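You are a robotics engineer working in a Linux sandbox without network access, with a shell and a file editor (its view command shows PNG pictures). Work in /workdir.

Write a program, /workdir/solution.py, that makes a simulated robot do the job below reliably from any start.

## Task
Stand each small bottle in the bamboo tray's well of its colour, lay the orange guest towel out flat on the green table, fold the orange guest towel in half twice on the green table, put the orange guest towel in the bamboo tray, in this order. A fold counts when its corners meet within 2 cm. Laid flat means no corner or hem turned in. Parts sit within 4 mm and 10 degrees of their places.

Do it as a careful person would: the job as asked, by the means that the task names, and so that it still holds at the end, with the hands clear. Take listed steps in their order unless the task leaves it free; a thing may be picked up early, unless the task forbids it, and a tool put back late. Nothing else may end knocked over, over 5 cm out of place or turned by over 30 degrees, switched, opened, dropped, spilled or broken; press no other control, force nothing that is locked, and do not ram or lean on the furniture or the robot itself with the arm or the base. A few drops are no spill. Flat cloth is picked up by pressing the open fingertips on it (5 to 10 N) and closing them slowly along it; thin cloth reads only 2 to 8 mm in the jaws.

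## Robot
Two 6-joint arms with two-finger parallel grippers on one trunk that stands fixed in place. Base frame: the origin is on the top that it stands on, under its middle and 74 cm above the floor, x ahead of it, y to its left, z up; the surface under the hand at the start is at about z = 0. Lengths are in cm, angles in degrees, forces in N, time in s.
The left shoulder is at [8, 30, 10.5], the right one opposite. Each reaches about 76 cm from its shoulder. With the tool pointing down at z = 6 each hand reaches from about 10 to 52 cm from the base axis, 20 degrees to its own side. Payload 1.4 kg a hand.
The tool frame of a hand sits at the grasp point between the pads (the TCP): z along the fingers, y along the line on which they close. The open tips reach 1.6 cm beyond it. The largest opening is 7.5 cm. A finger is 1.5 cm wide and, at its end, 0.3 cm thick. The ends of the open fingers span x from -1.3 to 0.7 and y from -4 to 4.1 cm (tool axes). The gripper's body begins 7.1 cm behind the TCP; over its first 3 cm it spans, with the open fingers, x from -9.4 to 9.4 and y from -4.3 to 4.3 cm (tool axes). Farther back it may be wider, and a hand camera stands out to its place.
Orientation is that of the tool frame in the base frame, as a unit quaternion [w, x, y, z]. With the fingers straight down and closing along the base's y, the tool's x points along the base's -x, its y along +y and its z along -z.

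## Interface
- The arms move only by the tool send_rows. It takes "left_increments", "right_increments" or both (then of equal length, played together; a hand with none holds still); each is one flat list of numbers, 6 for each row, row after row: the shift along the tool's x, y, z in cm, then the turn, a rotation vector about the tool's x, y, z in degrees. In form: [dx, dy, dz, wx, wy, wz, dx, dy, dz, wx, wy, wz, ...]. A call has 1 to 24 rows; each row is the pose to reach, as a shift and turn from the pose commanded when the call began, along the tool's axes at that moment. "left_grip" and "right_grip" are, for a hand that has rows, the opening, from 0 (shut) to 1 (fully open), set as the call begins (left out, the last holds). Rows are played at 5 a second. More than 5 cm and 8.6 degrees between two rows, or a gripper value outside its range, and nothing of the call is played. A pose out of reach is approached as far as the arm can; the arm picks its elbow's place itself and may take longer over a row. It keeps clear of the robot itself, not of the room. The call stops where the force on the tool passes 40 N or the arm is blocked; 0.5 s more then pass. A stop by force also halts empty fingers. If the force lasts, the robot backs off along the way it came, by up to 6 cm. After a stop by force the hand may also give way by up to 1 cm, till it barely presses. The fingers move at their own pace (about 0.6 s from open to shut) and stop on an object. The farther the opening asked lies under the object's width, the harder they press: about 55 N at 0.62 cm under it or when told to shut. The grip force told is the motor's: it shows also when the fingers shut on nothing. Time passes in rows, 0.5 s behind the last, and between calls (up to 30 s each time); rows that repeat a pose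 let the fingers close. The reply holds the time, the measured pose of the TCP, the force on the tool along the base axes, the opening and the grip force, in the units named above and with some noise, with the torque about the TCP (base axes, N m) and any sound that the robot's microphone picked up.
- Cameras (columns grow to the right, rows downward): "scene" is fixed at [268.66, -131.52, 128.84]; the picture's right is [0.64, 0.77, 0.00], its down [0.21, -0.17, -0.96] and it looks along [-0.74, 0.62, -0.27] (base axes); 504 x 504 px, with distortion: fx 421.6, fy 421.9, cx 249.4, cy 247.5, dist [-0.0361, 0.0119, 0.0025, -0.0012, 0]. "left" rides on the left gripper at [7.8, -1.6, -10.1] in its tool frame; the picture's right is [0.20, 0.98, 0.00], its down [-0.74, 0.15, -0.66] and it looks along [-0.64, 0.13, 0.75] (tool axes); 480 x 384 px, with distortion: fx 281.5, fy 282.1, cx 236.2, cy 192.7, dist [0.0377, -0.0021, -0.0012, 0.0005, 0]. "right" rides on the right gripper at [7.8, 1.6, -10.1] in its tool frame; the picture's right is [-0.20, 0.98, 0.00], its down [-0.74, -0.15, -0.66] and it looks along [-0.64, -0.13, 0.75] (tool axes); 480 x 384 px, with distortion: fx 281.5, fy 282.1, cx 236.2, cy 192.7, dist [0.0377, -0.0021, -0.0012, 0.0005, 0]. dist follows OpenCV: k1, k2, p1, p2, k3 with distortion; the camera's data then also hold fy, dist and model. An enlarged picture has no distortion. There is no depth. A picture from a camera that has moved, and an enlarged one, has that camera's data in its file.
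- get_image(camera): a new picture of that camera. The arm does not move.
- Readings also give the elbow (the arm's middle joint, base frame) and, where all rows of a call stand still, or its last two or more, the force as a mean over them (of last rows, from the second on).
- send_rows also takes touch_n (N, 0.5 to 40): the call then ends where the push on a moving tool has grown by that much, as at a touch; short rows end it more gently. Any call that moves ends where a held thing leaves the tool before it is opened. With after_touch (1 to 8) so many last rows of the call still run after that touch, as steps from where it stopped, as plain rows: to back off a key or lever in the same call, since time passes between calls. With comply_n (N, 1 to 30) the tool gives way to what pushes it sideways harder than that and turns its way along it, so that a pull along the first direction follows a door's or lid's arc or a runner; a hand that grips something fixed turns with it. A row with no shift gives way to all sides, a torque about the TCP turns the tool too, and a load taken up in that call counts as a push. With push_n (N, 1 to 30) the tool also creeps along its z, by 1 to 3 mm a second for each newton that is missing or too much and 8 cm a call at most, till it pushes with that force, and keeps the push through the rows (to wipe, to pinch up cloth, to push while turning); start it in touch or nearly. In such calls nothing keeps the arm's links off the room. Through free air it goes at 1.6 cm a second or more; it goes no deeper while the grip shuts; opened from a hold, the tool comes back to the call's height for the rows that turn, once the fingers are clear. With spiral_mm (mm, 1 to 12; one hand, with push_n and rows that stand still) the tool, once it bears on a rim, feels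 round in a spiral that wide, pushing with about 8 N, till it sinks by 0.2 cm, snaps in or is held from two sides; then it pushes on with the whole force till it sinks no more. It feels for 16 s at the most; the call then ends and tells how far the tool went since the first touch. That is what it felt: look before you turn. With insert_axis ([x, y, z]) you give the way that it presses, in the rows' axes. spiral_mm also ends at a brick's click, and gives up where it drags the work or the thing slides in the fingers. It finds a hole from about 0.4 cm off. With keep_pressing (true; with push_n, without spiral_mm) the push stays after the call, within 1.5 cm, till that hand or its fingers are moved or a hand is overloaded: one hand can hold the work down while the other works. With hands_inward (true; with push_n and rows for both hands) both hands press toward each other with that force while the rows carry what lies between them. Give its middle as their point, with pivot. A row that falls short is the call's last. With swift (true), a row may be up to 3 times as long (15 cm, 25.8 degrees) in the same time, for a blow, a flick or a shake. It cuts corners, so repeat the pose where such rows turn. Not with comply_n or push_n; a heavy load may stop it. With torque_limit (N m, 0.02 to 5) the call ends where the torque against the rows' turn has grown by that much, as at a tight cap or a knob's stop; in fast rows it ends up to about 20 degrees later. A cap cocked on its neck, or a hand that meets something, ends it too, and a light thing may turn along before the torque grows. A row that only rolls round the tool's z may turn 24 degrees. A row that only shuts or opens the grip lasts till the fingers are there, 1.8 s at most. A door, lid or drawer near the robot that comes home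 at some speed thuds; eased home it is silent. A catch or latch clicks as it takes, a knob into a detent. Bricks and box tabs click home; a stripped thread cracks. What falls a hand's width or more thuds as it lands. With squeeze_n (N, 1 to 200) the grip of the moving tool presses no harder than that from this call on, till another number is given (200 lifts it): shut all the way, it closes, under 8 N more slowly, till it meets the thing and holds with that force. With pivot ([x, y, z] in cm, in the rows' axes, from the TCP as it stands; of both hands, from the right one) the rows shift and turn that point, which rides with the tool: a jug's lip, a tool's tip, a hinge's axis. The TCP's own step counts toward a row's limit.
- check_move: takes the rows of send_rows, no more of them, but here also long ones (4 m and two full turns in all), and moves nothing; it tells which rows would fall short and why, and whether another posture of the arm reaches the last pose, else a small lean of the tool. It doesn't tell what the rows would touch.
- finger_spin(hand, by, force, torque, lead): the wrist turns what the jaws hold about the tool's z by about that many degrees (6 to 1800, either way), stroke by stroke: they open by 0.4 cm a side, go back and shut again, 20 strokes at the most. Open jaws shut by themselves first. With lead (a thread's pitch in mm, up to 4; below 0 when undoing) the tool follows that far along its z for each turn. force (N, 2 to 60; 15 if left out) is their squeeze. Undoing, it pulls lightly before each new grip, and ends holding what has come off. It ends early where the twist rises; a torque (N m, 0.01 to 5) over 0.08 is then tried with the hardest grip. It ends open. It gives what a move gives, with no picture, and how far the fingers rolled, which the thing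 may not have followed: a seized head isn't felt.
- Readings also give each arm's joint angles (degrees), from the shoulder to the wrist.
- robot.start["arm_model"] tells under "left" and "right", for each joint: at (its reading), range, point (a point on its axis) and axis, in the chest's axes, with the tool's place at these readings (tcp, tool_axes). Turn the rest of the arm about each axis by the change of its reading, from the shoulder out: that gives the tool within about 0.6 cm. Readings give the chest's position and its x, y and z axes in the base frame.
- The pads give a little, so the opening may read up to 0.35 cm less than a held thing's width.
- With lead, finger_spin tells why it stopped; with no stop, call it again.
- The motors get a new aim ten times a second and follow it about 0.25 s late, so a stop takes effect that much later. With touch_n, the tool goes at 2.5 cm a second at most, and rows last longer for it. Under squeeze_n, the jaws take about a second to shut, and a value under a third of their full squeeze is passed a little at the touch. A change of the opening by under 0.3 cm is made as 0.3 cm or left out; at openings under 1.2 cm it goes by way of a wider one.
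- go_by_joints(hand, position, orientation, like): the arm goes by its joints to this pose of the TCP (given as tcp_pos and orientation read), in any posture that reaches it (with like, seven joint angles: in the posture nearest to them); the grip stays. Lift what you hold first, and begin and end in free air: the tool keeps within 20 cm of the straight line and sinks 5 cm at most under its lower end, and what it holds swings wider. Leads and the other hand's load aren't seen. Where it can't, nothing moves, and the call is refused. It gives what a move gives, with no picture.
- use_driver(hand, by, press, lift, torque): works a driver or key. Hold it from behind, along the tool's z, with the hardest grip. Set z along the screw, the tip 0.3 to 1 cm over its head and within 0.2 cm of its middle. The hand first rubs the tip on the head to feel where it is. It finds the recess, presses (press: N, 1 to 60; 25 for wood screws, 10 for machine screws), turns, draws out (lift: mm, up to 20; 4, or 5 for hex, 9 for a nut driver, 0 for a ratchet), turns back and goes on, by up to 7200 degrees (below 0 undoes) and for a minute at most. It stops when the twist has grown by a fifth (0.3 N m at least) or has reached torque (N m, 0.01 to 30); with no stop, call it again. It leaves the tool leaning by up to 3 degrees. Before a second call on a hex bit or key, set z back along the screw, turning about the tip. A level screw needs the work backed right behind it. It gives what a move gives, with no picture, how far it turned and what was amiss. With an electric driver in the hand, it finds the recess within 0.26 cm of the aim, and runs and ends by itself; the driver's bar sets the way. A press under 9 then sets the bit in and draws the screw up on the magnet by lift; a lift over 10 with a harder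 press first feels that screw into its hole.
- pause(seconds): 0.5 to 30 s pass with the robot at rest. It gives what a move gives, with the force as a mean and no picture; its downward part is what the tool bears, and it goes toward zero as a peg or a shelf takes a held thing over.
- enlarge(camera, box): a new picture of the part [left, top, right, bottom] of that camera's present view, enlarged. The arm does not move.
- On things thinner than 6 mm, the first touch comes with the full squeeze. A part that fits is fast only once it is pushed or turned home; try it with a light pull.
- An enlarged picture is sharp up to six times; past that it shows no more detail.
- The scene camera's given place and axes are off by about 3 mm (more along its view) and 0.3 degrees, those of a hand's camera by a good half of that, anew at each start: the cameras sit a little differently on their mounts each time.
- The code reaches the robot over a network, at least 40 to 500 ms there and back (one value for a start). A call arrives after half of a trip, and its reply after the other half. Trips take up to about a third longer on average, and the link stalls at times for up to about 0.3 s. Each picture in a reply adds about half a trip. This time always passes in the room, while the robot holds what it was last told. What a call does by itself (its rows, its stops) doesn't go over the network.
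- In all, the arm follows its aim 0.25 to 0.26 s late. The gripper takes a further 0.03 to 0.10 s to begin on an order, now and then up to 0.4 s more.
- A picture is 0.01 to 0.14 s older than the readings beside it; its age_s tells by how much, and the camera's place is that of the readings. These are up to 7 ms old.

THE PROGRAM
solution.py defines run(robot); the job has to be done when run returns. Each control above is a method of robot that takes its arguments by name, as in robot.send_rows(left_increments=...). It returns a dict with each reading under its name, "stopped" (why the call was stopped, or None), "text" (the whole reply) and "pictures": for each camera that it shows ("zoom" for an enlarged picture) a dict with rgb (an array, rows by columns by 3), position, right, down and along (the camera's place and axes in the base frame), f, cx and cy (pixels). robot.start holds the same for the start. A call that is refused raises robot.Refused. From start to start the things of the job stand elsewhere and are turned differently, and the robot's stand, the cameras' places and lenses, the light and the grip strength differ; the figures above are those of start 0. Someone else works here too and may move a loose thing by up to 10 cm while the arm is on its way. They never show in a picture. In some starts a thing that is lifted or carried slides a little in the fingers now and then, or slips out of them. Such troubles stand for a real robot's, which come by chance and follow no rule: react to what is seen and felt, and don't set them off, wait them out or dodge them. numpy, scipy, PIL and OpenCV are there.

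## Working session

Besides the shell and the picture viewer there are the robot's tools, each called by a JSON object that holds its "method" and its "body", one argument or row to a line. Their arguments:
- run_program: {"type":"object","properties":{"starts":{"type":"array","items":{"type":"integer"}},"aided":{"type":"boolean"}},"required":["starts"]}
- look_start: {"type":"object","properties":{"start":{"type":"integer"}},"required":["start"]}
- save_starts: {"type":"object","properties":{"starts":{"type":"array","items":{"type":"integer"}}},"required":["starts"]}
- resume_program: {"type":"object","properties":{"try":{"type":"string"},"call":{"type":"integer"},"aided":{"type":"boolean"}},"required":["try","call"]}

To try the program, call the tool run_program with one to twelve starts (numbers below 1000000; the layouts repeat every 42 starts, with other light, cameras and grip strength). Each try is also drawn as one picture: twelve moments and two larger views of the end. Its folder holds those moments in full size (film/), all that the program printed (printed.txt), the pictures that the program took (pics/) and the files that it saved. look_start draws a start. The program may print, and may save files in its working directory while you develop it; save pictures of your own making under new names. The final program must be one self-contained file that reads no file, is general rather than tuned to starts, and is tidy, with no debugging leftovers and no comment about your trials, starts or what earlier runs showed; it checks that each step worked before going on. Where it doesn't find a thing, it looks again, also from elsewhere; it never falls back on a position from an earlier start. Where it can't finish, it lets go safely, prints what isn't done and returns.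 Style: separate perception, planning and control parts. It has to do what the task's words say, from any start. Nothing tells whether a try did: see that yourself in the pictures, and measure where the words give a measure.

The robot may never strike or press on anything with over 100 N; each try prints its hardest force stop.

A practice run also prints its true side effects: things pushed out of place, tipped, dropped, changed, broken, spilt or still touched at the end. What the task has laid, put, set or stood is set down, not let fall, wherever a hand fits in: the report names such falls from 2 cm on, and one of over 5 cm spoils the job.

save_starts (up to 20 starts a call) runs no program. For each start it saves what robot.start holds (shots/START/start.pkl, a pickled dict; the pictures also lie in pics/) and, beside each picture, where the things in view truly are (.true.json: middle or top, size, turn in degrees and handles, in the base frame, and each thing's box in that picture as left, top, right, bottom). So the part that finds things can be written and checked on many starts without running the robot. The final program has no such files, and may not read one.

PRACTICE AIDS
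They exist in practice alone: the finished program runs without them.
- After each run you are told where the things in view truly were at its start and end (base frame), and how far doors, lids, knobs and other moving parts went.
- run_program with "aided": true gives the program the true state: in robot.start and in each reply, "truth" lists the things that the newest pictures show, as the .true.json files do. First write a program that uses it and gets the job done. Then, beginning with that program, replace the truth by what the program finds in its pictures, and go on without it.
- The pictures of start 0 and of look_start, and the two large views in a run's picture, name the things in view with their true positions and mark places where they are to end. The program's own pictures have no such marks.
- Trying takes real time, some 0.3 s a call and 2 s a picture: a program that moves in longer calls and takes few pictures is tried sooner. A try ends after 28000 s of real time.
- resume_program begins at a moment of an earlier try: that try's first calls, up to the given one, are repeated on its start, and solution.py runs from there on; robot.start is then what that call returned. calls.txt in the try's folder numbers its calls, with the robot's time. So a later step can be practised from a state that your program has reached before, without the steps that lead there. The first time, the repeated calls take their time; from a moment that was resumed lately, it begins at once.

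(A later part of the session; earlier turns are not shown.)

```bash
cd /workdir && cat src/40_control.py src/45_skills.py src/50_survey.py
```

```text
# ======================================================================================
# Control: paths played as rows, touching, gripping
# ======================================================================================

ROW_TURN, ROWS_PER_CALL = 7.2, 24
FAST, SLOW = 4.0, 1.5


class Motion:
    """Drives the arms in true poses, through their calibrated models."""

    def __init__(self, robot):
        self.robot = robot
        self.readings = robot.start
        self.arms = {hand: Arm(hand, robot.start) for hand in HANDS}

    def joints(self, hand):
        return self.arms[hand].read_joints(*tool_reading(self.readings, hand))

    def pose(self, hand):
        return self.arms[hand].pose(self.joints(hand))

    def width(self, hand):
        return self.readings[hand + "_width"]

    def force(self, hand):
        return np.array(self.readings.get(hand + "_mean force") or self.readings[hand + "_wrist_force"])

    def play(self, rows, grips=None, **options):
        """Plays up to 24 rows of joints a hand, from where the hands are; False if it was stopped."""
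        for hand, joints in rows.items():
            origin, frame = tool_reading(self.readings, hand)
            places, axes = self.arms[hand].read_pose(joints)
            steps = np.hstack([(places - origin) @ frame, to_rotvec(frame.T @ axes)])
            options[hand + "_increments"] = steps.ravel().tolist()
        for hand, opening in (grips or {}).items():
            options[hand + "_grip"] = float(np.clip(opening / FULL_OPENING, 0, 1))
        try:
            self.readings = self.robot.send_rows(**options)
        except self.robot.Refused as refusal:
            raise Setback(f"a move was refused: {refusal}") from None
        return not self.readings["stopped"]

    def follow(self, paths, pace=FAST, grips=None, **options):
        """Follows finely sampled joint paths together, at `pace` cm a row at most."""
        paths = {hand: resampled(path, 6 * len(path)) for hand, path in paths.items()}
        efforts = []
        for hand, path in paths.items():
            places, axes = self.arms[hand].read_pose(path)
            turns = norm(to_rotvec(np.swapaxes(axes[:-1], -1, -2) @ axes[1:]))
            efforts.append(np.maximum(norm(np.diff(places, axis=0)) / pace, turns / ROW_TURN))
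        progress = np.concatenate([[0], np.cumsum(np.max(efforts, axis=0) + 1e-9)])
        calls = int(np.ceil(progress[-1] / (ROWS_PER_CALL - 2)))
        count = int(np.ceil(progress[-1] / calls)) + 2
        speeds = np.minimum(np.minimum(np.arange(1, count + 1), np.arange(count, 0, -1)), 3)
        for call in range(calls):
            marks = (call + np.cumsum(speeds) / speeds.sum()) * progress[-1] / calls
            rows = {}
            for hand, path in paths.items():
                rows[hand] = np.column_stack([np.interp(marks, progress, joint) for joint in path.T])
                rows[hand] += np.linspace(1, 0, count + 1)[1:, None] ** 2 * (self.joints(hand) - [
                    np.interp(call * progress[-1] / calls, progress, joint) for joint in path.T])
            if not self.play(rows, grips, **options):
                return False
            if any(norm(self.pose(hand)[0] - self.arms[hand].pose(joints[-1])[0]) > 3.5 for hand, joints in rows.items()):
                return False
        return True

    def line(self, hand, waypoints):
        """The joint path straight through (place, axes) waypoints; axes of None are kept."""
        place, axes = self.pose(hand)
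        share = np.linspace(0, 1, 25)[1:, None]
        places, frames = [place[None]], [axes[None]]
        for goal, goal_axes in waypoints:
            goal_axes = axes if goal_axes is None else goal_axes
            places.append(place + share * (goal - place))
            frames.append(axes @ from_rotvec(share * to_rotvec(axes.T @ goal_axes)))
            place, axes = goal, goal_axes
        return self.arms[hand].reach(np.concatenate(places), np.concatenate(frames))

    def glide(self, waypoints, pace=FAST, grips=None, **options):
        return self.follow({hand: self.line(hand, way) for hand, way in waypoints.items()}, pace, grips, **options)

    def shift(self, shifts, pace=SLOW, grips=None, **options):
        return self.glide({hand: [(self.pose(hand)[0] + by, None)] for hand, by in shifts.items()},
                          pace, grips, **options)

    def hold_still(self, hands, rows=3, grips=None, **options):
        return self.play({hand: np.tile(self.joints(hand), (rows, 1)) for hand in hands}, grips, **options)

    def set_jaws(self, grips, rows=3, **options):
        return self.hold_still(grips, rows, grips, **options)

    def settle(self, hand, place, axes, within=0.07):
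        """Creeps up on a pose until the readings agree with it or something resists; gives the miss."""
        for _ in range(4):
            if norm(self.pose(hand)[0] - place) < within or norm(self.force(hand)) > 7:
                break
            self.glide({hand: [(place, axes)]}, SLOW)
        return norm(self.pose(hand)[0] - place)


class Skills(Motion):
    """Moves that need a plan: travelling, looking, reaching down."""

    def __init__(self, robot):
        super().__init__(robot)
        self.cameras = {hand: Camera(self.arms[hand], robot.start["pictures"][hand]) for hand in HANDS}
        self.random = np.random.default_rng(0)

    def body(self, hand):
        return self.arms[hand].all_spheres(self.joints(hand), self.width(hand))

    def clearance(self, hand, floor=TRAVEL_FLOOR, **more):
        neighbour = self.body(OTHER[hand])
        return lambda joints: self.arms[hand].clearance(joints, neighbour=neighbour, floor=floor, **more)

    def rise(self, hand, height=HOVER):
        place = self.pose(hand)[0]
        if place[2] < height - 1:
            self.glide({hand: [(at_height(place, height), None)]})

    def travel(self, hand, goal, opening=None):
        """Takes an empty hand over everything on the table to a posture."""
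        self.rise(hand)
        path = plan_travel(self.joints(hand), goal, self.clearance(hand), self.random)
        moved = self.follow({hand: path}, grips=None if opening is None else {hand: opening})
        if not moved or joint_distance(self.joints(hand), goal) > 15:
            raise Setback(f"the {hand} arm was stopped on its way")

    def park(self, hand):
        """Draws an arm back to its own side."""
        try:
            self.travel(hand, parked(hand), FULL_OPENING)
        except Setback:
            self.unfold(hand)
            self.travel(hand, parked(hand), FULL_OPENING)

    def unfold(self, hand):
        """Frees an arm that has come too close to the robot: up, and away from its shoulder."""
        arm, joints = self.arms[hand], self.joints(hand)
        tries = joints + self.random.normal(size=(300, 6)) * 12
        tries = tries[(arm.joint_margin(tries) > 2) & (arm.pose(tries)[0][:, 2] > self.pose(hand)[0][2])]
        gaps = self.clearance(hand, 0.0)(np.linspace(joints, tries, 5)[1:]).sum(axis=0)
        if len(tries):
            self.follow({hand: np.linspace(joints, tries[gaps.argmax()], 12)}, SLOW)

    def snap(self, hand):
        return View(self.cameras[hand], self.robot.get_image(camera=hand)["pictures"][hand])

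    def view_from(self, hand, joints):
        self.travel(hand, joints, FULL_OPENING)
        self.hold_still([hand], 1)
        return self.snap(hand)

    def viewpoints(self, hand, targets, distances, steepness):
        """Postures to look from, with what each shows of the targets and how finely."""
        arm = self.arms[hand]
        joints = view_candidates(arm, targets, distances, steepness, self.clearance(hand), self.random)
        shown = visibility(self.cameras[hand], joints, targets, hiding=self.body(OTHER[hand]))
        return joints, shown, sharpness(arm, joints, targets)

# ======================================================================================
# The job
# ======================================================================================


def persist(step, attempts, recover=None):
    """Runs a step until it works out, with a recovery before each new attempt."""
    for attempt in range(attempts):
        try:
            if attempt and recover:
                recover()
            return step()
        except Setback as setback:
            if attempt == attempts - 1:
                raise
            print(f"Trying again: {setback}.")


class Scene:
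    """What the robot knows of the table, and the looking that keeps it up to date."""

    def __init__(self, skills):
        self.skills = skills
        self.table = self.tray = None
        self.bottles = {}

    def blocks(self, without=None):
        bottles = [bottle.block() for colour, bottle in self.bottles.items() if colour != without]
        clutter = self.table.clutter
        if without is not None and not self.bottles[without].stands:
            clutter = clutter.without(self.bottles[without].block(), 5.5)
        return [clutter, self.tray.block] + bottles

    def is_seated(self, colour):
        bottle = self.bottles[colour]
        return bottle.stands and norm(bottle.foot - at_height(self.tray.wells[colour], TRAY_FLOOR)) < 0.9

    def cover(self, hand, cells, most, distances=(35, 60)):
        """Views by one hand that together show as many of these points as they can."""
        joints, shown, fineness = self.skills.viewpoints(hand, cells, distances, 45)
        shown &= fineness > 0.3
        views = []
        while len(views) < most and shown.sum(axis=1).max(initial=0) > len(cells) / 80:
            best = (shown.sum(axis=1) / len(cells) - joint_distance(joints, self.skills.joints(hand)) / 6000).argmax()
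            views.append(self.skills.view_from(hand, joints[best]))
            shown = shown & ~shown[best]
        return views

    def scan(self):
        """Views of the whole workspace, each arm covering its own side."""
        views = []
        for hand in HANDS:
            cells = at_height(np.mgrid[6:66:4, -8:72:4].reshape(2, -1).T * [1, SIDE[hand]], 0)
            views += self.cover(hand, cells[norm(cells - self.skills.arms[hand].base) > 14], 5)
            self.skills.park(hand)
        return views

    def study(self, hand, places, count, distances, steepness):
        """Views of some points from very different postures."""
        joints, shown, _ = self.skills.viewpoints(hand, places, distances, steepness)
        if not shown.any():
            return []
        share = shown.mean(axis=1)
        postures = diverse(joints[share >= 0.8 * share.max()], count, self.skills.joints(hand))
        return [self.skills.view_from(hand, posture) for posture in postures]

    def survey(self):
        """Finds the wells and the bottles, calibrates both arms on them and maps the table."""
        arms = list(self.skills.arms.values())
        scan = self.scan()
        sightings = [sighting for view in scan for sighting in sight_landmarks(view)]
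        places = agreed_places(sightings)
        groups = [np.array([place for name, place in places.items() if name[0] == kind]) for kind in ("well", "cap")]
        if not all(len(group) for group in groups):
            raise Setback("the wells or the bottles are not to be seen")
        for hand in HANDS:
            near, far = sorted(groups, key=lambda group: -SIDE[hand] * group[:, 1].mean())
            views = self.study(hand, near, 9, (18, 40), 45) + self.study(hand, far, 2, (28, 50), 35)
            sightings += [sighting for view in views for sighting in sight_landmarks(view)]
            self.skills.park(hand)
        places, misses = calibrate(arms, sightings)
        if np.mean(misses < 3) < 0.8 or len(places) < 2 * len(COLOURS):
            raise Setback("the views of the wells and the bottles do not agree")
        self.bottles = {colour: bottle_under(places["cap", colour]) for colour in COLOURS}
        self.tray = Tray({colour: places["well", colour] for colour in COLOURS}, scan)
        self.table = TableMap(scan)

    def sight_wells(self, views, reach):
        """Pairs of where a well was and where its ring, or the bottle in it, shows now."""
        pairs = []
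        for view, (colour, well) in itertools.product(views, self.tray.wells.items()):
            seen = find_well(view, colour, well, reach, 0.45)
            if seen is None and self.is_seated(colour):
                seen = find_cap(view, colour, TRAY_FLOOR + BOTTLE_HEIGHT, well, reach + 1)
            if seen is not None:
                pairs.append((well[:2], seen[:2]))
        return np.array(pairs).reshape(-1, 2, 2)

    def find_tray(self):
        """Looks for the row of wells again; bottles that stand in it have moved with it."""
        seated = [colour for colour in COLOURS if self.is_seated(colour)]
        for spread in (5, 12):
            wells = np.array(list(self.tray.wells.values()))
            hand = nearest_hand(wells.mean(axis=0))
            around = (wells[[0, -1], None] + at_height(spread * direction(np.arange(0, 360, 90)), 0)).reshape(-1, 3)
            views = self.study(hand, np.vstack([wells, around]), 3, (22, 45), 50)
            self.skills.park(hand)
            move = fit_plane_move(self.sight_wells(views, 13))
            if move is not None:
                self.tray = Tray({colour: at_height(move(well), TRAY_TOP) for colour, well in self.tray.wells.items()}, views)
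                self.bottles.update({colour: Bottle(at_height(self.tray.wells[colour], TRAY_FLOOR), UP) for colour in seated})
                return
        raise Setback("the wells are not to be seen")

    def find_bottle(self, colour, scan):
        """Looks for a bottle where it last was, then wherever its colour shows."""
        last = self.bottles[colour].point(GRIP_HEIGHT)
        patches = [place for view in scan for place in view.patches(colour, 3.0, 25)]
        places = [last] + sorted(patches, key=lambda place: norm(place - last))
        for _ in range(4):
            if not places:
                break
            place, hand = places[0], nearest_hand(places[0])
            targets = np.vstack([plane_grid(place, 4, 4, z).reshape(-1, 3) for z in (0, BOTTLE_HEIGHT)])
            views = self.study(hand, targets, 4, (20, 36), 58)
            self.skills.park(hand)
            bottle = views and (find_standing_bottle(views, colour, place) or find_lying_bottle(views, colour, place))
            if bottle:
                self.bottles[colour] = bottle
                return
            places = [other for other in places if norm((other - place)[:2]) > 6]
        raise Setback(f"the {colour} bottle is not to be seen")

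    def review(self):
        """Maps the table anew and looks for the tray and for each bottle that is not where it was."""
        scan = self.scan()
        self.table = TableMap(scan)
        self.find_tray()
        for colour, bottle in self.bottles.items():
            caps = [find_cap(view, colour, bottle.cap[2], bottle.cap, 2.0) for view in scan if bottle.stands]
            if not self.is_seated(colour) and not any(cap is not None and norm(cap - bottle.cap) < 0.5 for cap in caps):
                self.find_bottle(colour, scan)

    def map_middle(self):
        """Maps the table between the arms anew, with second looks at what has not shown bare."""
        views, cells = [], at_height(np.mgrid[6:64:2, -50:51:2].reshape(2, -1).T, 0)
        cells = cells[(self.table.inside(cells) > -1) | (cells[:, 0] < 30)]
        for most in (3, 2):
            for hand in HANDS:
                views += self.cover(hand, cells[cells[:, 1] * SIDE[hand] * (most - 2.5) > -4], most)
                self.skills.park(hand)
            self.table = TableMap(views)
            cells = cells[(self.table.room(cells) < 0) & (cells[:, 0] < 32) & (self.tray.side_distance(cells) > 0)]
        return views
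```

```bash
cd /workdir && cat src/22_map.py src/24_outline.py src/32_plan_bottles.py
```

```text
MAP_STEP, MAP_ORIGIN = 0.5, np.array([-6.0, -84.0])
MAP_CELLS = at_height(MAP_ORIGIN + np.moveaxis(np.indices((150, 345)), 0, -1) * MAP_STEP, 0)


def round_kernel(radius):
    return cv2.getStructuringElement(cv2.MORPH_ELLIPSE, (2 * radius + 1, 2 * radius + 1))


def closed(mask, radius):
    return cv2.morphologyEx(mask.astype(np.uint8), cv2.MORPH_CLOSE, round_kernel(radius)) > 0


def opened(mask, radius):
    return cv2.morphologyEx(mask.astype(np.uint8), cv2.MORPH_OPEN, round_kernel(radius)) > 0


def largest_part(mask):
    labels, count = ndimage.label(mask)
    return labels == 1 + np.bincount(labels.ravel())[1:].argmax() if count else mask


def distance_from(mask, step=MAP_STEP):
    """A function that gives the level distance of points from the marked cells; negative inside."""
    field = np.full(mask.shape, 99.0)
    if mask.any():
        field = (ndimage.distance_transform_edt(~mask) - ndimage.distance_transform_edt(mask) + mask - 0.5) * step

    def lookup(points):
        cells = (np.asarray(points)[..., :2] - MAP_ORIGIN) / step
        return ndimage.map_coordinates(field, cells.reshape(-1, 2).T, order=1, mode="nearest").reshape(cells.shape[:-1])

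    return lookup


class TableMap:
    """The table from above: what is bare, what the towel covers and where other things stand."""

    def __init__(self, views):
        bare = np.zeros(MAP_CELLS.shape[:2], bool)
        towel, bamboo = np.zeros((2,) + bare.shape)
        for view in views:
            rays = view.pose[0] - MAP_CELLS
            steep = rays[..., 2] / norm(rays) > 0.45
            bare |= steep & (view.sample(view.mask("table"), MAP_CELLS) > 0.9)
            towel += steep * view.sample(view.mask("towel"), MAP_CELLS)
            bamboo += steep * view.sample(view.mask("bamboo"), MAP_CELLS)
        self.towel = largest_part(opened((towel > 0.5 + bamboo) & ~bare, 2))
        free = closed(opened(closed(bare | self.towel, 2), 4), 2)
        top = np.zeros(free.shape, np.uint8)
        cv2.fillConvexPoly(top, cv2.convexHull(cv2.findNonZero(free.astype(np.uint8))), 1)
        self.room = distance_from(~free)
        self.inside = distance_from(top == 0)
        self.clutter = Block(TRAY_TOP, distance_from(opened((top > 0) & ~free, 2)))
        self.heap = Block(7.0, distance_from(self.towel))


class Tray:
    """The bamboo tray, placed by its row of wells; `along` points from the wells to the bed."""

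    def __init__(self, wells, views):
        self.wells = dict(wells)
        places = np.array(list(wells.values()))[:, :2]
        middle = places.mean(axis=0)
        sides = np.outer([1, -1], across(np.linalg.svd(places - middle)[2][0]))
        probes = at_height(middle + sides[:, None] * np.arange(5, 25)[:, None], TRAY_FLOOR)
        self.along = sides[sum(view.sample(view.mask("bamboo"), probes).sum(axis=1) for view in views).argmax()]
        self.centre = middle + WELL_ROW_OFFSET * self.along
        self.bed = self.centre + BED_OFFSET * self.along
        self.block = Block(TRAY_TOP, self.side_distance)

    def local(self, points):
        return (points[..., :2] - self.centre) @ np.column_stack([self.along, across(self.along)])

    def side_distance(self, points):
        beyond = np.abs(self.local(points)) - [TRAY_LENGTH / 2, TRAY_WIDTH / 2]
        return norm(np.maximum(beyond, 0)) + np.minimum(beyond.max(axis=-1), 0)


def looks_bare(view, spot):
    points = plane_grid(spot, 2.5, 0.5, 0)
    return view.sample(view.mask("towel") + view.mask("bamboo") / 5, points).mean() < 0.08


def fit_plane_move(pairs):
    """The turn and shift on which most (before, after) pairs of points agree, as a function, or None."""
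    def fitted(before, after):
        before, after = before @ [1, 1j], after @ [1, 1j]
        twist = np.exp(1j * np.angle(np.sum((after - after.mean()) * np.conj(before - before.mean()))))

        def move(points):
            moved = (points[..., :2] @ [1, 1j] - before.mean()) * twist + after.mean()
            return np.stack([moved.real, moved.imag], -1)

        return move

    votes = [norm(fitted(*np.stack(two, 1))(pairs[:, 0]) - pairs[:, 1]) < 0.5
             for two in itertools.combinations(pairs, 2) if norm(two[0][0] - two[1][0]) > 6]
    agreed = pairs[max(votes, key=np.sum, default=np.zeros(len(pairs), bool))]
    return fitted(agreed[:, 0], agreed[:, 1]) if len(agreed) > 3 else None


FINE_STEP = 0.2
FINE_CELLS = MAP_ORIGIN + np.moveaxis(np.indices((375, 841)), 0, -1) * FINE_STEP


@dataclass
class Corner:
    """A corner of the outline: its edges' directions, how far they run straight, and how unlike the cloth's own it is."""
    tip: np.ndarray
    edges: np.ndarray
    runs: np.ndarray
    doubt: float


def fit_line(points):
    """A point on the line, its direction from the first point to the last, and the points' scatter."""
    middle = points.mean(axis=0)
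    _, spreads, axes = np.linalg.svd(points - middle, full_matrices=False)
    return middle, axes[0] * np.sign(axes[0] @ (points[-1] - points[0])), spreads[1] / np.sqrt(len(points))


def straight_run(points):
    """How far a line of points stays near its chord."""
    offsets = points - points[0]
    for end in range(len(points) - 1, 0, -2):
        if np.abs(offsets[:end] @ across(unit(offsets[end]))).max() < 0.5 + end * FINE_STEP / 40:
            return norm(offsets[end])
    return 0.0


class Outline:
    """The towel's shape from above: what some view shows as cloth and none as the table or the tray."""

    def __init__(self, views, table, z=0.3):
        self.views = views
        cells = at_height(FINE_CELLS, z)
        cloth = np.max([view.sample(view.mask("towel"), cells) for view in views], axis=0) > 0.5
        ground = np.max([view.sample(view.mask("ground") + view.mask("bamboo"), cells) for view in views], axis=0) > 0.5
        self.mask = ndimage.binary_fill_holes(largest_part(opened(cloth & ~ground & (table.inside(cells) > -2), 1)))
        self.area = self.mask.sum() * FINE_STEP ** 2
        if self.area < 40:
            raise Setback("the towel is not to be seen")
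        self.outside = distance_from(self.mask, FINE_STEP)
        self.from_ground = distance_from(ground, FINE_STEP)
        border = max(cv2.findContours(self.mask.astype(np.uint8), cv2.RETR_EXTERNAL, cv2.CHAIN_APPROX_NONE)[0], key=len)
        border = ndimage.gaussian_filter1d(MAP_ORIGIN + border[:, 0, ::-1] * FINE_STEP, 1.0, axis=0, mode="wrap")
        self.border = evenly_spaced(border, int(norm(np.diff(border, axis=0)).sum() / FINE_STEP))
        self.corners = sorted(self.find_corners(), key=lambda corner: corner.doubt)

    def find_corners(self, span=15):
        before, after = np.roll(self.border, span, axis=0), np.roll(self.border, -span, axis=0)
        pointedness = (unit(before - self.border) * unit(after - self.border)).sum(axis=1)
        peaks = pointedness == ndimage.maximum_filter1d(pointedness, span + 2, mode="wrap")
        for index in np.flatnonzero(peaks & (pointedness > -0.72) & (self.outside((before + after) / 2) < 0)):
            sides = [self.border[(index + sign * np.arange(260)) % len(self.border)] for sign in (-1, 1)]
            middles, edges, scatters = map(np.array, zip(*(fit_line(side[4:22]) for side in sides)))
            apex = middles[0] + edges[0] * np.linalg.lstsq(edges.T, middles[1] - middles[0], rcond=None)[0][0]
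            bluntness = norm(apex - self.border[index])
            unseen = np.mean([self.from_ground(side[:22]) > 0.7 for side in sides])
            doubt = abs(np.degrees(np.arcsin(edges[0] @ edges[1]))) / 12 + max(bluntness - 0.3, 0) / 0.3 + scatters.sum() / 0.15 + 4 * unseen
            yield Corner(apex if bluntness < 0.7 else self.border[index], edges, np.array([straight_run(side) for side in sides]), doubt)


BOTTLE_OPENING, GRIP_HEIGHT, EASY_REACH = 4.8, 5.7, 46.0


def bottle_spheres(held):
    return [[*held.point(height), BOTTLE_RADIUS] for height in (1.4, 3.4, 5.4)]


def bottle_in_hand(bottle, place, axes):
    """The bottle in the tool frame, once the jaws have centred it between them."""
    axis = unit(bottle.axis @ axes * [1, 0, 1])
    return Bottle((bottle.point(GRIP_HEIGHT) - place) @ axes * [1, 0, 1] - GRIP_HEIGHT * axis, axis)


def upright_poses(held, foot, yaws):
    """The tool poses, one for each yaw, in which the held bottle stands on this point."""
    axes = tool_axes(yaws, -np.degrees(np.arctan2(held.axis[0], -held.axis[2])))
    return foot - axes @ held.foot, axes


def rated_postures(arm, places, axes, clearance):
    """The joints for several tool poses, and the cost of each: infinite if out of reach or not clear of things."""
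    joints = arm.solve(places, axes)
    hover = arm.reach(at_height(places, HOVER), axes)
    margins = np.minimum(arm.joint_margin(joints), arm.joint_margin(arm.solve(places + UP, axes)))
    gaps = np.minimum(clearance(joints), clearance(hover))
    costs = np.abs(joints[:, 5]) / 20 + 30 * np.maximum(1.5 - gaps, 0) + np.maximum(10 - margins, 0) / 2
    costs += np.maximum(LOADED_SHOULDER - hover[:, 1], 0)
    costs[(margins < 2) | (gaps < 0.1) | (arm.joint_margin(hover) < 1.5)] = np.inf
    return joints, costs


def best_posture(arm, places, axes, clearance, extra_costs):
    joints, costs = rated_postures(arm, places, axes, clearance)
    if costs.min() == np.inf:
        raise Setback(f"the {arm.hand} hand can't get there")
    return joints[(costs + extra_costs).argmin()]


def plan_bottle_grip(arm, bottle, clearance):
    """The posture to grip a bottle in; at one that lies, the fingers lean toward its foot if they can."""
    if bottle.stands:
        yaws, leans = np.mgrid[-180:180:10, 0:40:5].reshape(2, -1)
        costs = leans / 2
    else:
        backward, leans = np.meshgrid([1, -1], np.arange(-20, 39, 2))
        backward, leans = backward.ravel(), leans.ravel()
        yaws, costs = heading(bottle.axis) + 90 * (1 + backward), 40.0 - backward * leans
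    return best_posture(arm, np.tile(bottle.point(GRIP_HEIGHT), (len(yaws), 1)), tool_axes(yaws, leans), clearance, costs)


def plan_lying(arm, held, place, clearance):
    """The posture that lays a held bottle down with its foot away from the arm, where it is easy to stand up."""
    lean = np.degrees(np.arctan2(held.axis[2], held.axis[0]))
    lean, flipped = wrap(2 * lean) / 2, held.axis[0] < 0
    yaws = np.arange(-180, 180, 5)
    costs = np.abs(wrap(yaws + 180 * flipped - heading(place - arm.base)))
    return best_posture(arm, np.tile(place, (len(yaws), 1)), tool_axes(yaws, -lean), clearance, costs / 2)


def plan_standing(arm, held, foot, clearance):
    yaws = np.arange(-180, 180, 5)
    return best_posture(arm, *upright_poses(held, foot, yaws), clearance, np.zeros(len(yaws)))


def plan_bare_spot(arms, table, blocks, near):
    """A bare place that these arms reach with upright fingers."""
    spots = MAP_CELLS[::2, ::2].reshape(-1, 3)
    room = np.min([table.room(spots)] + [block.side_distance(spots) for block in blocks], axis=0)
    reaches = np.array([norm((spots - arm.base)[:, :2]) for arm in arms])
    costs = (4 * np.maximum(7 - room, 0) + np.maximum(reaches - 36, 0).sum(axis=0) + 3 * np.maximum(22 - reaches, 0).sum(axis=0)
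             + 3 * np.maximum(21 - norm(spots), 0) + norm(spots - near) / 20)
    return spots[costs.argmin()]


def cheapest_way(cells, costs, start, goal, count=120):
    """A smooth line of evenly spaced points through a grid of costs."""
    index = np.arange(costs.size).reshape(costs.shape)[2:-2, 2:-2].ravel()
    steps = [(i, j) for i in range(-2, 3) for j in range(-2, 3) if np.gcd(i, j) == 1]
    targets = np.array([index + i * costs.shape[1] + j for i, j in steps])
    weights = norm(np.array(steps))[:, None] * (costs.ravel()[index] + costs.ravel()[targets])
    graph = csr_matrix((weights.ravel(), (np.tile(index, len(steps)), targets.ravel())), (costs.size, costs.size))
    points = cells.reshape(-1, 3)[:, :2]
    route, last = [norm(points - start[:2]).argmin()], norm(points - goal[:2]).argmin()
    previous = dijkstra(graph, indices=last, return_predecessors=True)[1]
    while previous[route[-1]] >= 0:
        route.append(previous[route[-1]])
    way = np.vstack([start[:2], points[route[1:-1]], goal[:2]])
    for _ in range(4):
        way[1:-1] = (way[:-2] + 2 * way[1:-1] + way[2:]) / 4
    return evenly_spaced(way, count)


def plan_carry(arm, start, goal, held, blocks, clearance):
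    """A joint path that takes a bottle round what stands in its way, and over low things."""
    ends = [arm.pose(joints) for joints in (start, goal)]
    feet = np.array([place + axes @ held.foot for place, axes in ends])
    cells = MAP_CELLS[::2, ::2]
    reaches = norm((cells - arm.base)[..., :2])
    costs = 1 + 3 * (np.maximum(18 - reaches, 0) + np.maximum(reaches - 46, 0) + np.maximum(18 - norm(cells), 0))
    for block in blocks:
        costs += (4 + block.height ** 2 / 4) * np.clip((5 - block.side_distance(cells)) / 3, 0, 1) ** 2
    way = cheapest_way(cells, costs, *feet)
    needed = np.max([np.where(block.side_distance(way) < BOTTLE_RADIUS + 0.9, block.height + 0.8, 0) for block in blocks], axis=0)
    heights = (needed + 1.6 - 0.8 * np.maximum(norm(way[:, None] - way) - 1.5, 0)).max(axis=1)
    bearings, share = heading(way - arm.base[:2]), np.linspace(0, 1, len(way))
    first, last = turn(2, -bearings[0]) @ ends[0][1], turn(2, -bearings[-1]) @ ends[1][1]
    rolls = turn(2, (goal[5] - start[5]) * share)
    axes = turn(2, bearings) @ rolls @ first @ from_rotvec(share[:, None] * to_rotvec((rolls[-1] @ first).T @ last))
    axes = np.concatenate([np.repeat(axes[:1], 8, axis=0), axes])
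    for extra in (0, 1.5, 3, 5, 7):
        line = np.vstack([np.linspace(feet[0], [*way[0], heights[0] + extra], 8), at_height(way, heights + extra)])
        path = arm.reach(line - axes @ held.foot, axes)
        if arm.joint_margin(path).min() > 1 and clearance(path).min() > min(1.0, clearance(path[[0, -1]]).min() - 0.3):
            return path
    raise Setback("no clear way for the bottle")
```

```bash
cd /workdir && cat exp/common.py exp/tw.py fake.py t16.py build.sh tr.py pm.py
```

```text
# ---------------- dev helpers
import time,pickle,os,sys
np.set_printoptions(precision=2,suppress=True,linewidth=170)
class Dev:
    def __init__(s,robot,m=None):
        s.r=robot;s.t0=time.time();s.truth=robot.start.get('truth')
        if 'left' not in robot.start.get('pictures',{}) or 'right' not in robot.start.get('pictures',{}):
            P={}
            for h in HANDS: r=robot.get_image(camera=h);P[h]=r['pictures'][h]
            robot.start=dict(robot.pause(seconds=0.5));robot.start['pictures']=P
        s.m=m or Motion(robot)
    def say(s,tag,*hands):
        l=s.m.readings
        for h in hands or HANDS:
            p,R=s.m.pose(h);print(f"{tag} {h[0]} t={l['clock']:.0f} p={p} z={R[:,2]} F={s.m.force(h)} w={l[h+'_width']} g={l[h+'_grip_force']} {l['stopped'] or ''}",flush=True)
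    def zoom(s,c=(33,0,8),half=36):
        k=s.sc=getattr(s,'sc',None) or s.r.start['pictures'].get('scene') or s.r.get_image(camera='scene')['pictures']['scene']
        X=np.array([k['right'],k['down'],k['along']])@(np.array(c)-k['position']);u=X[:2]/X[2]*k['f']+[k['cx'],k['cy']];r=half/X[2]*k['f']
        r=s.r.enlarge(camera='scene',box=[int(v) for v in np.clip([u[0]-r,u[1]-r,u[0]+r,u[1]+r],0,503)])
        if r.get('truth'): s.truth=r['truth']
    def pic(s,h):
        r=s.r.get_image(camera=h)
        if r.get('truth'): s.truth=r['truth']
        return r['pictures'][h]
    def towel(s,tag='',**kw):
        s.zoom(**kw)
        for o in s.truth or []:
            if 'towel' in o['name']:
                C=np.array(o['own_corners']);print(tag,'TOWEL',o['own_corners'],'top',o['top_z'],'open',o['lies_open'],'edges',norm(C-np.roll(C,-1,0)),flush=True);return C
    def goq(s,goals):
        s.m.follow({h:np.linspace(s.m.joints(h),q,40) for h,q in goals.items()})
    def pinch(s,T,opening=3.5,push=7,look=False,above=4):
        """T: hand -> (xy, axes)"""
        m=s.m
        m.glide({h:[(at_height(p,2+above),R)] for h,(p,R) in T.items()},grips={h:opening for h in T})
        m.shift({h:-UP*(above-1.5) for h in T});s.say('near',*T)
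        m.hold_still(T,10,push_n=push);s.say('push',*T)
        if look:[s.pic(h) for h in T]
        m.set_jaws({h:0 for h in T},6,push_n=push);s.say('shut',*T)
REST=np.array([0,-5,95,85,0,0.])
class Tap:
    def __init__(s,r): s.r=r;s.log=[];s.start=r.start;s.Refused=r.Refused;s.n=0;s.truth=None;s.trace=[]
    def __getattr__(s,n):
        f=getattr(s.r,n)
        def g(**k):
            r=f(**k);s.n+=1
            if r.get('truth'): s.truth=r['truth']
            if n=='get_image' and k['camera']!='scene': s.log.append((k['camera'],{'pictures':r['pictures'],'truth':r.get('truth'),'n':s.n}))
            if 'clock' in r: s.trace.append((s.n,n,k,{a:b for a,b in r.items() if a not in('pictures','truth','text')}))
            if r.get('stopped') and 'sank and' not in r['stopped']: print('STOPPED',s.n,r['stopped'][:90])
            return r
        return g
    def save(s): pickle.dump((dict(s.start),s.log),open('log.pkl','wb'));pickle.dump(s.trace,open('trace.pkl','wb'))

def save_state(k,sc,name='state.pkl'):
    pickle.dump(dict(errors={h:k.arms[h].errors for h in HANDS},wells=sc.tray.wells,along=sc.tray.along,bottles={c:(b.foot,b.axis) for c,b in sc.bottles.items()}),open(name,'wb'))
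def restore(robot,run):
    """Skills and Scene of an earlier run, for a resumed program"""
    start,log=pickle.load(open(f'/workdir/runs/{run}/log.pkl','rb'));st=pickle.load(open(f'/workdir/runs/{run}/state.pkl','rb'))
    now=robot.pause(seconds=0.5);robot.start=start;k=Skills(robot);k.readings=now
    for h in HANDS:k.arms[h].set_errors(st['errors'][h])
    sc=Scene(k);scan=[View(k.cameras[h],r['pictures'][h]) for h,r in log[:10]]
    sc.table=TableMap(scan);sc.tray=Tray(st['wells'],scan);sc.tray.__init__(st['wells'],scan);sc.bottles={c:Bottle(*b) for c,b in st['bottles'].items()}
    save_state(k,sc);return k,sc
def guarded(f):
    def run(robot):
        import traceback
        robot=Tap(robot)
        try: f(robot)
        except Exception as e: print('FAILED',robot.n,repr(e),[f'{t.name}:{t.lineno}' for t in traceback.extract_tb(e.__traceback__)][1:])
        finally: robot.save()
    return run

import glob
A=np.array
CAL={17:'021_start17',26:'021_start26',32:'021_start32',14:'023_start14',1:'023_start1',39:'023_start39',3:'020_start3',8:'020_start8'}
def boot(robot,n=None):
    """Skills, Scene, Dev with a calibration saved earlier for the same start (n: for resumed programs)"""
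    if n is None:
        for n,run in CAL.items():
            st=pickle.load(open(f'/workdir/shots/{n}/start.pkl','rb'))
            if norm(A(st['pictures']['scene']['position'])-robot.start['pictures']['scene']['position'])<0.01: break
        else: raise Exception('no calibration')
    k,sc=restore(robot,CAL[n]);d=Dev(robot,k);d.n=n
    return k,sc,d
def over(k,h,c,dist=(38,55),spread=(22,15)):
    T=at_height(A(c)[:2]+np.mgrid[-1:2,-1:2].reshape(2,-1).T*spread,0)
    J,shown,f=k.viewpoints(h,T,dist,55)
    return k.view_from(h,J[(shown.sum(1)+f.min(1)*2-joint_distance(J,k.joints(h))/300).argmax()])
def grab(k,d,T,opening=3.5,push=7,look=False):
    """T: hand -> (xy, yaw)"""
    P={}
    for h,(p,yaw) in T.items():
        arm=k.arms[h];q=arm.reach(at_height(p,3.0),tool_axes(yaw));R=arm.pose(q)[1]
        if k.pose(h)[0][2]>9 and norm(k.pose(h)[0][:2]-p[:2])>8: k.travel(h,arm.reach(at_height(p,HOVER),R),opening)
        P[h]=(p,R)
    d.pinch(P,opening,push,look,above=5)
def draw(o,name,marks=(),site=None):
    c=o.border.mean(0);g=plane_grid(c,32,.125,.3)[::-1,::-1]
    best=max(o.views,key=lambda v:v.sample(v.mask('towel'),at_height(FINE_CELLS[o.mask][::50],.3)).sum())
    im=np.ascontiguousarray((np.clip(best.sample(best.image,g),0,1)*255).astype(np.uint8))
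    px=lambda p:np.round(np.stack([(c[1]+32-A(p)[...,1])*8,(c[0]+32-A(p)[...,0])*8],-1)).astype(np.int32)
    for p in px(o.border[::3]):
        if 0<=p.min() and p.max()<513: im[p[1],p[0]]=(0,0,255)
    for q in o.corners[:8]:
        cv2.circle(im,tuple(px(q.tip).tolist()),4,(255,255,255),1);cv2.putText(im,f'{q.doubt:.1f} {q.runs[0]:.0f}/{q.runs[1]:.0f}',tuple((px(q.tip)+[5,-4]).tolist()),0,.4,(255,255,255),1)
    for i,p in enumerate(marks): cv2.putText(im,str(i),tuple((px(p)+[-4,4]).tolist()),0,.45,(0,0,0),2)
    if site: cv2.polylines(im,[px(site.point(A([22,22,-22,-22]),A([14.5,-14.5,-14.5,14.5])))],True,(0,255,255),1)
    os.makedirs('pics',exist_ok=True);cv2.imwrite(f'pics/o_{name}.png',im[...,::-1])
def corners(robot):
    for o in robot.truth or []:
        if 'towel' in o['name']: return A(o['own_corners']),o
    return np.zeros((4,3)),dict(lies_open=0,top_z=0)
def show(robot,W,tag):
    C,o=corners(robot);draw(W.outline,f'{robot.n:03d}_{tag}',C,W.site)
    print(tag,'n',robot.n,'C',C.tolist(),'open',o['lies_open'],'top',o['top_z'],'area',round(W.outline.area),flush=True);return C
def hang_test(k,W,d):
    s=min(W.span(),19)
    W.sweep({h:[(at_height(k.pose(h)[0],max(k.pose(h)[0][2],12)),None,None),W.abreast(18,s,44)[h]] for h in HANDS})
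    k.hold_still(HANDS);f0=k.force('left')[1]-k.force('right')[1];out=[(round(W.span(),1),round(f0,1))]
    while s<28:
        s+=1.5;W.sweep_abreast([(18,s,44)],1.0);k.hold_still(HANDS,2);f=k.force('left')[1]-k.force('right')[1];out.append((round(W.span(),1),round(f,1)))
        if f<-12: break
    print('stretch',np.array(out).tolist());return s,f
SITES={17:(A([31.5,0]),0),14:(A([34.5,-5.5]),0),3:(A([31,0]),0),8:(A([31,-1]),0),1:(A([31,-4.5]),-3),26:(A([29.5,-5]),-9)}
def wboot(robot,n=None):
    k,sc,d=boot(robot,n);W=TowelWork(k,sc);sc.bottles={};W.site=Site(*SITES[d.n]);return k,sc,d,W
def pair(k,W,tips,yaws,w=0.3):
    P={}
    for h in HANDS:
        nb=k.arms[OTHER[h]].all_spheres(P[OTHER[h]],4.5) if P else k.arms[OTHER[h]].all_spheres(PARKED)
        P[h]=plan_pinch(k.arms[h],W.outline,tips[h],yaws[h],w,W.clearance(h,nb))
    return P
def nearest(o,p): return min(o.corners,key=lambda c:norm(c.tip-A(p)[:2]))
def both(d): [d.pic(h) for h in HANDS]
"""kinematic stand-in for the robot, to test plans offline"""
from off import *
A=np.array
class Fake(Skills):
    def __init__(s,n=1):
        class R: pass
        r=R();r.start=pickle.load(open(f'/workdir/shots/{n}/start.pkl','rb'));super().__init__(r)
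        s.q={h:PARKED+[25*SIDE[h],0,0,0,0,0] for h in HANDS};s.w=dict.fromkeys(HANDS,.4);s.log=[]
    def joints(s,h): return s.q[h]
    def width(s,h): return s.w[h]
    def follow(s,paths,pace=0,grips=None,**o):
        for h,p in paths.items(): s.q[h]=p[-1]
        s.log.append(paths);return True
    def play(s,rows,grips=None,**o): return s.follow(rows)
class NoScene:
    def blocks(s): return []
def rect(S,a,l,sa,sl):
    return Corner(S.point(a,l)[:2],A([-sa*direction(S.yaw),-sl*across(direction(S.yaw))]),A([30,28.]),0)
def rep(k,W,tag):
    P=k.log[-1];g=min(k.arms[h].clearance(P[h],[],k.arms[OTHER[h]].all_spheres(P[OTHER[h]] if OTHER[h] in P else k.q[OTHER[h]],3.6),3.6,floor=-1.5).min() for h in P)
    print(tag,f'gap {g:.1f}',*(f'{h[0]} m {Arm.joint_margin(P[h]).min():.0f} dq {np.abs(np.diff(P[h],axis=0)).max():.0f} q {P[h][-1].round().astype(int)} ys {yaw_and_slant(k.pose(h)[1]).round().astype(int)}' for h in P))
_pc=plan_carrying
import builtins
def plan_carrying_dbg(arms,starts,tips,yaws,gaps):
    P=_pc(arms,starts,tips,yaws,gaps);G=gaps(P)
    for i in range(0,len(P),2): print(tips[i,:,2].round(),P[i].round().astype(int).tolist(),G[i].round(1))
    return P
def dbg(): _pc.__globals__['plan_carrying']=plan_carrying_dbg
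from fake import *
if len(sys.argv)>1: dbg()
for c,yaw in [((39,-2),3),((39,0),0),((39,-6),-6),((39,-10),-9),((40,-20),0),((36,14),0)]:
    k=Fake();W=TowelWork(k,NoScene());S=W.site=Site(A(c),yaw);t=time.time();print(c,yaw)
    try:
        a=W.hang_place(25)
        G,cost=W.plan({h:list(corner_pinches(rect(S,a,14*SIDE[h],-1,SIDE[h]),direction(yaw))) for h in HANDS});print('cost',cost,'hang',S.point(a,0))
        W.pinch(G,W.approach(G));rep(k,W,'pinch');W.note_twists();s=W.span()
        W.carry(W.abreast([(-8,s,20),(-8,s,43.5)]));rep(k,W,'hang')
        try: W.lay(s,42)
        finally:
            L=k.log[:]
            for i in (-5,-3): k.log=L[:i+1];rep(k,W,'lay')
    except Setback as e: print(e)
    print(time.time()-t)
#!/bin/bash
# build.sh [dev files...] : concatenates the sources (and dev files) into solution.py
cd /workdir; cat src/[0-9]*.py "$@" > solution.py; python3 -c "import ast;ast.parse(open('solution.py').read())"
from off import *
run=sys.argv[1];a,b=int(sys.argv[2]),int(sys.argv[3])
start,log=pickle.load(open(f'runs/{run}/log.pkl','rb'));arms={h:Arm(h,start) for h in HANDS};st=pickle.load(open(f'runs/{run}/state.pkl','rb'))
for h in HANDS:arms[h].set_errors(st['errors'][h])
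for n,name,k,r in pickle.load(open(f'runs/{run}/trace.pkl','rb')):
    if a<=n<=b:
        o={x:y for x,y in k.items() if 'incr' not in x}
        for h in HANDS:
            if h+'_increments' in k:
                q=arms[h].read_joints(*tool_reading(r,h));p,R=arms[h].pose(q)
                print(n,h[0],f"rows {len(k[h+'_increments'])//6}",'p',p.round(2),'q',q.round(0).astype(int),'F',np.round(r.get(h+'_mean force') or r[h+'_wrist_force'],1),'w',r[h+'_width'],{x.replace('left_','').replace('right_',''):round(y,2) for x,y in o.items()} or '',(r['stopped'] or '')[25:70])
"""pm.py 'glob' ... : montage of run pictures"""
import sys,glob,cv2,numpy as np
from mont import mont
a=sys.argv[1:];cols=4;h=380
while a[0].startswith('-'):
    o=a.pop(0)
    if o[1]=='c':cols=int(o[2:])
    if o[1]=='h':h=int(o[2:])
ims=[]
for g in a:
    for f in sorted(glob.glob('runs/'+g)):
        if not f.endswith('png'):continue
        i=cv2.imread(f)[...,::-1];i=cv2.resize(i,None,fx=h/i.shape[0],fy=h/i.shape[0],interpolation=cv2.INTER_AREA)
        i=cv2.copyMakeBorder(i,0,0,0,max(0,int(h*1.25)-i.shape[1]),0)[:,:int(h*1.25)].copy();p=f.split('/')
        cv2.putText(i,p[1][:3]+' '+p[1].split('start')[1]+' '+p[-1][:-4],(4,14),0,.5,(255,255,0),1);ims.append(i)
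mont(ims,cols,'view/m.png');print(len(ims))
```

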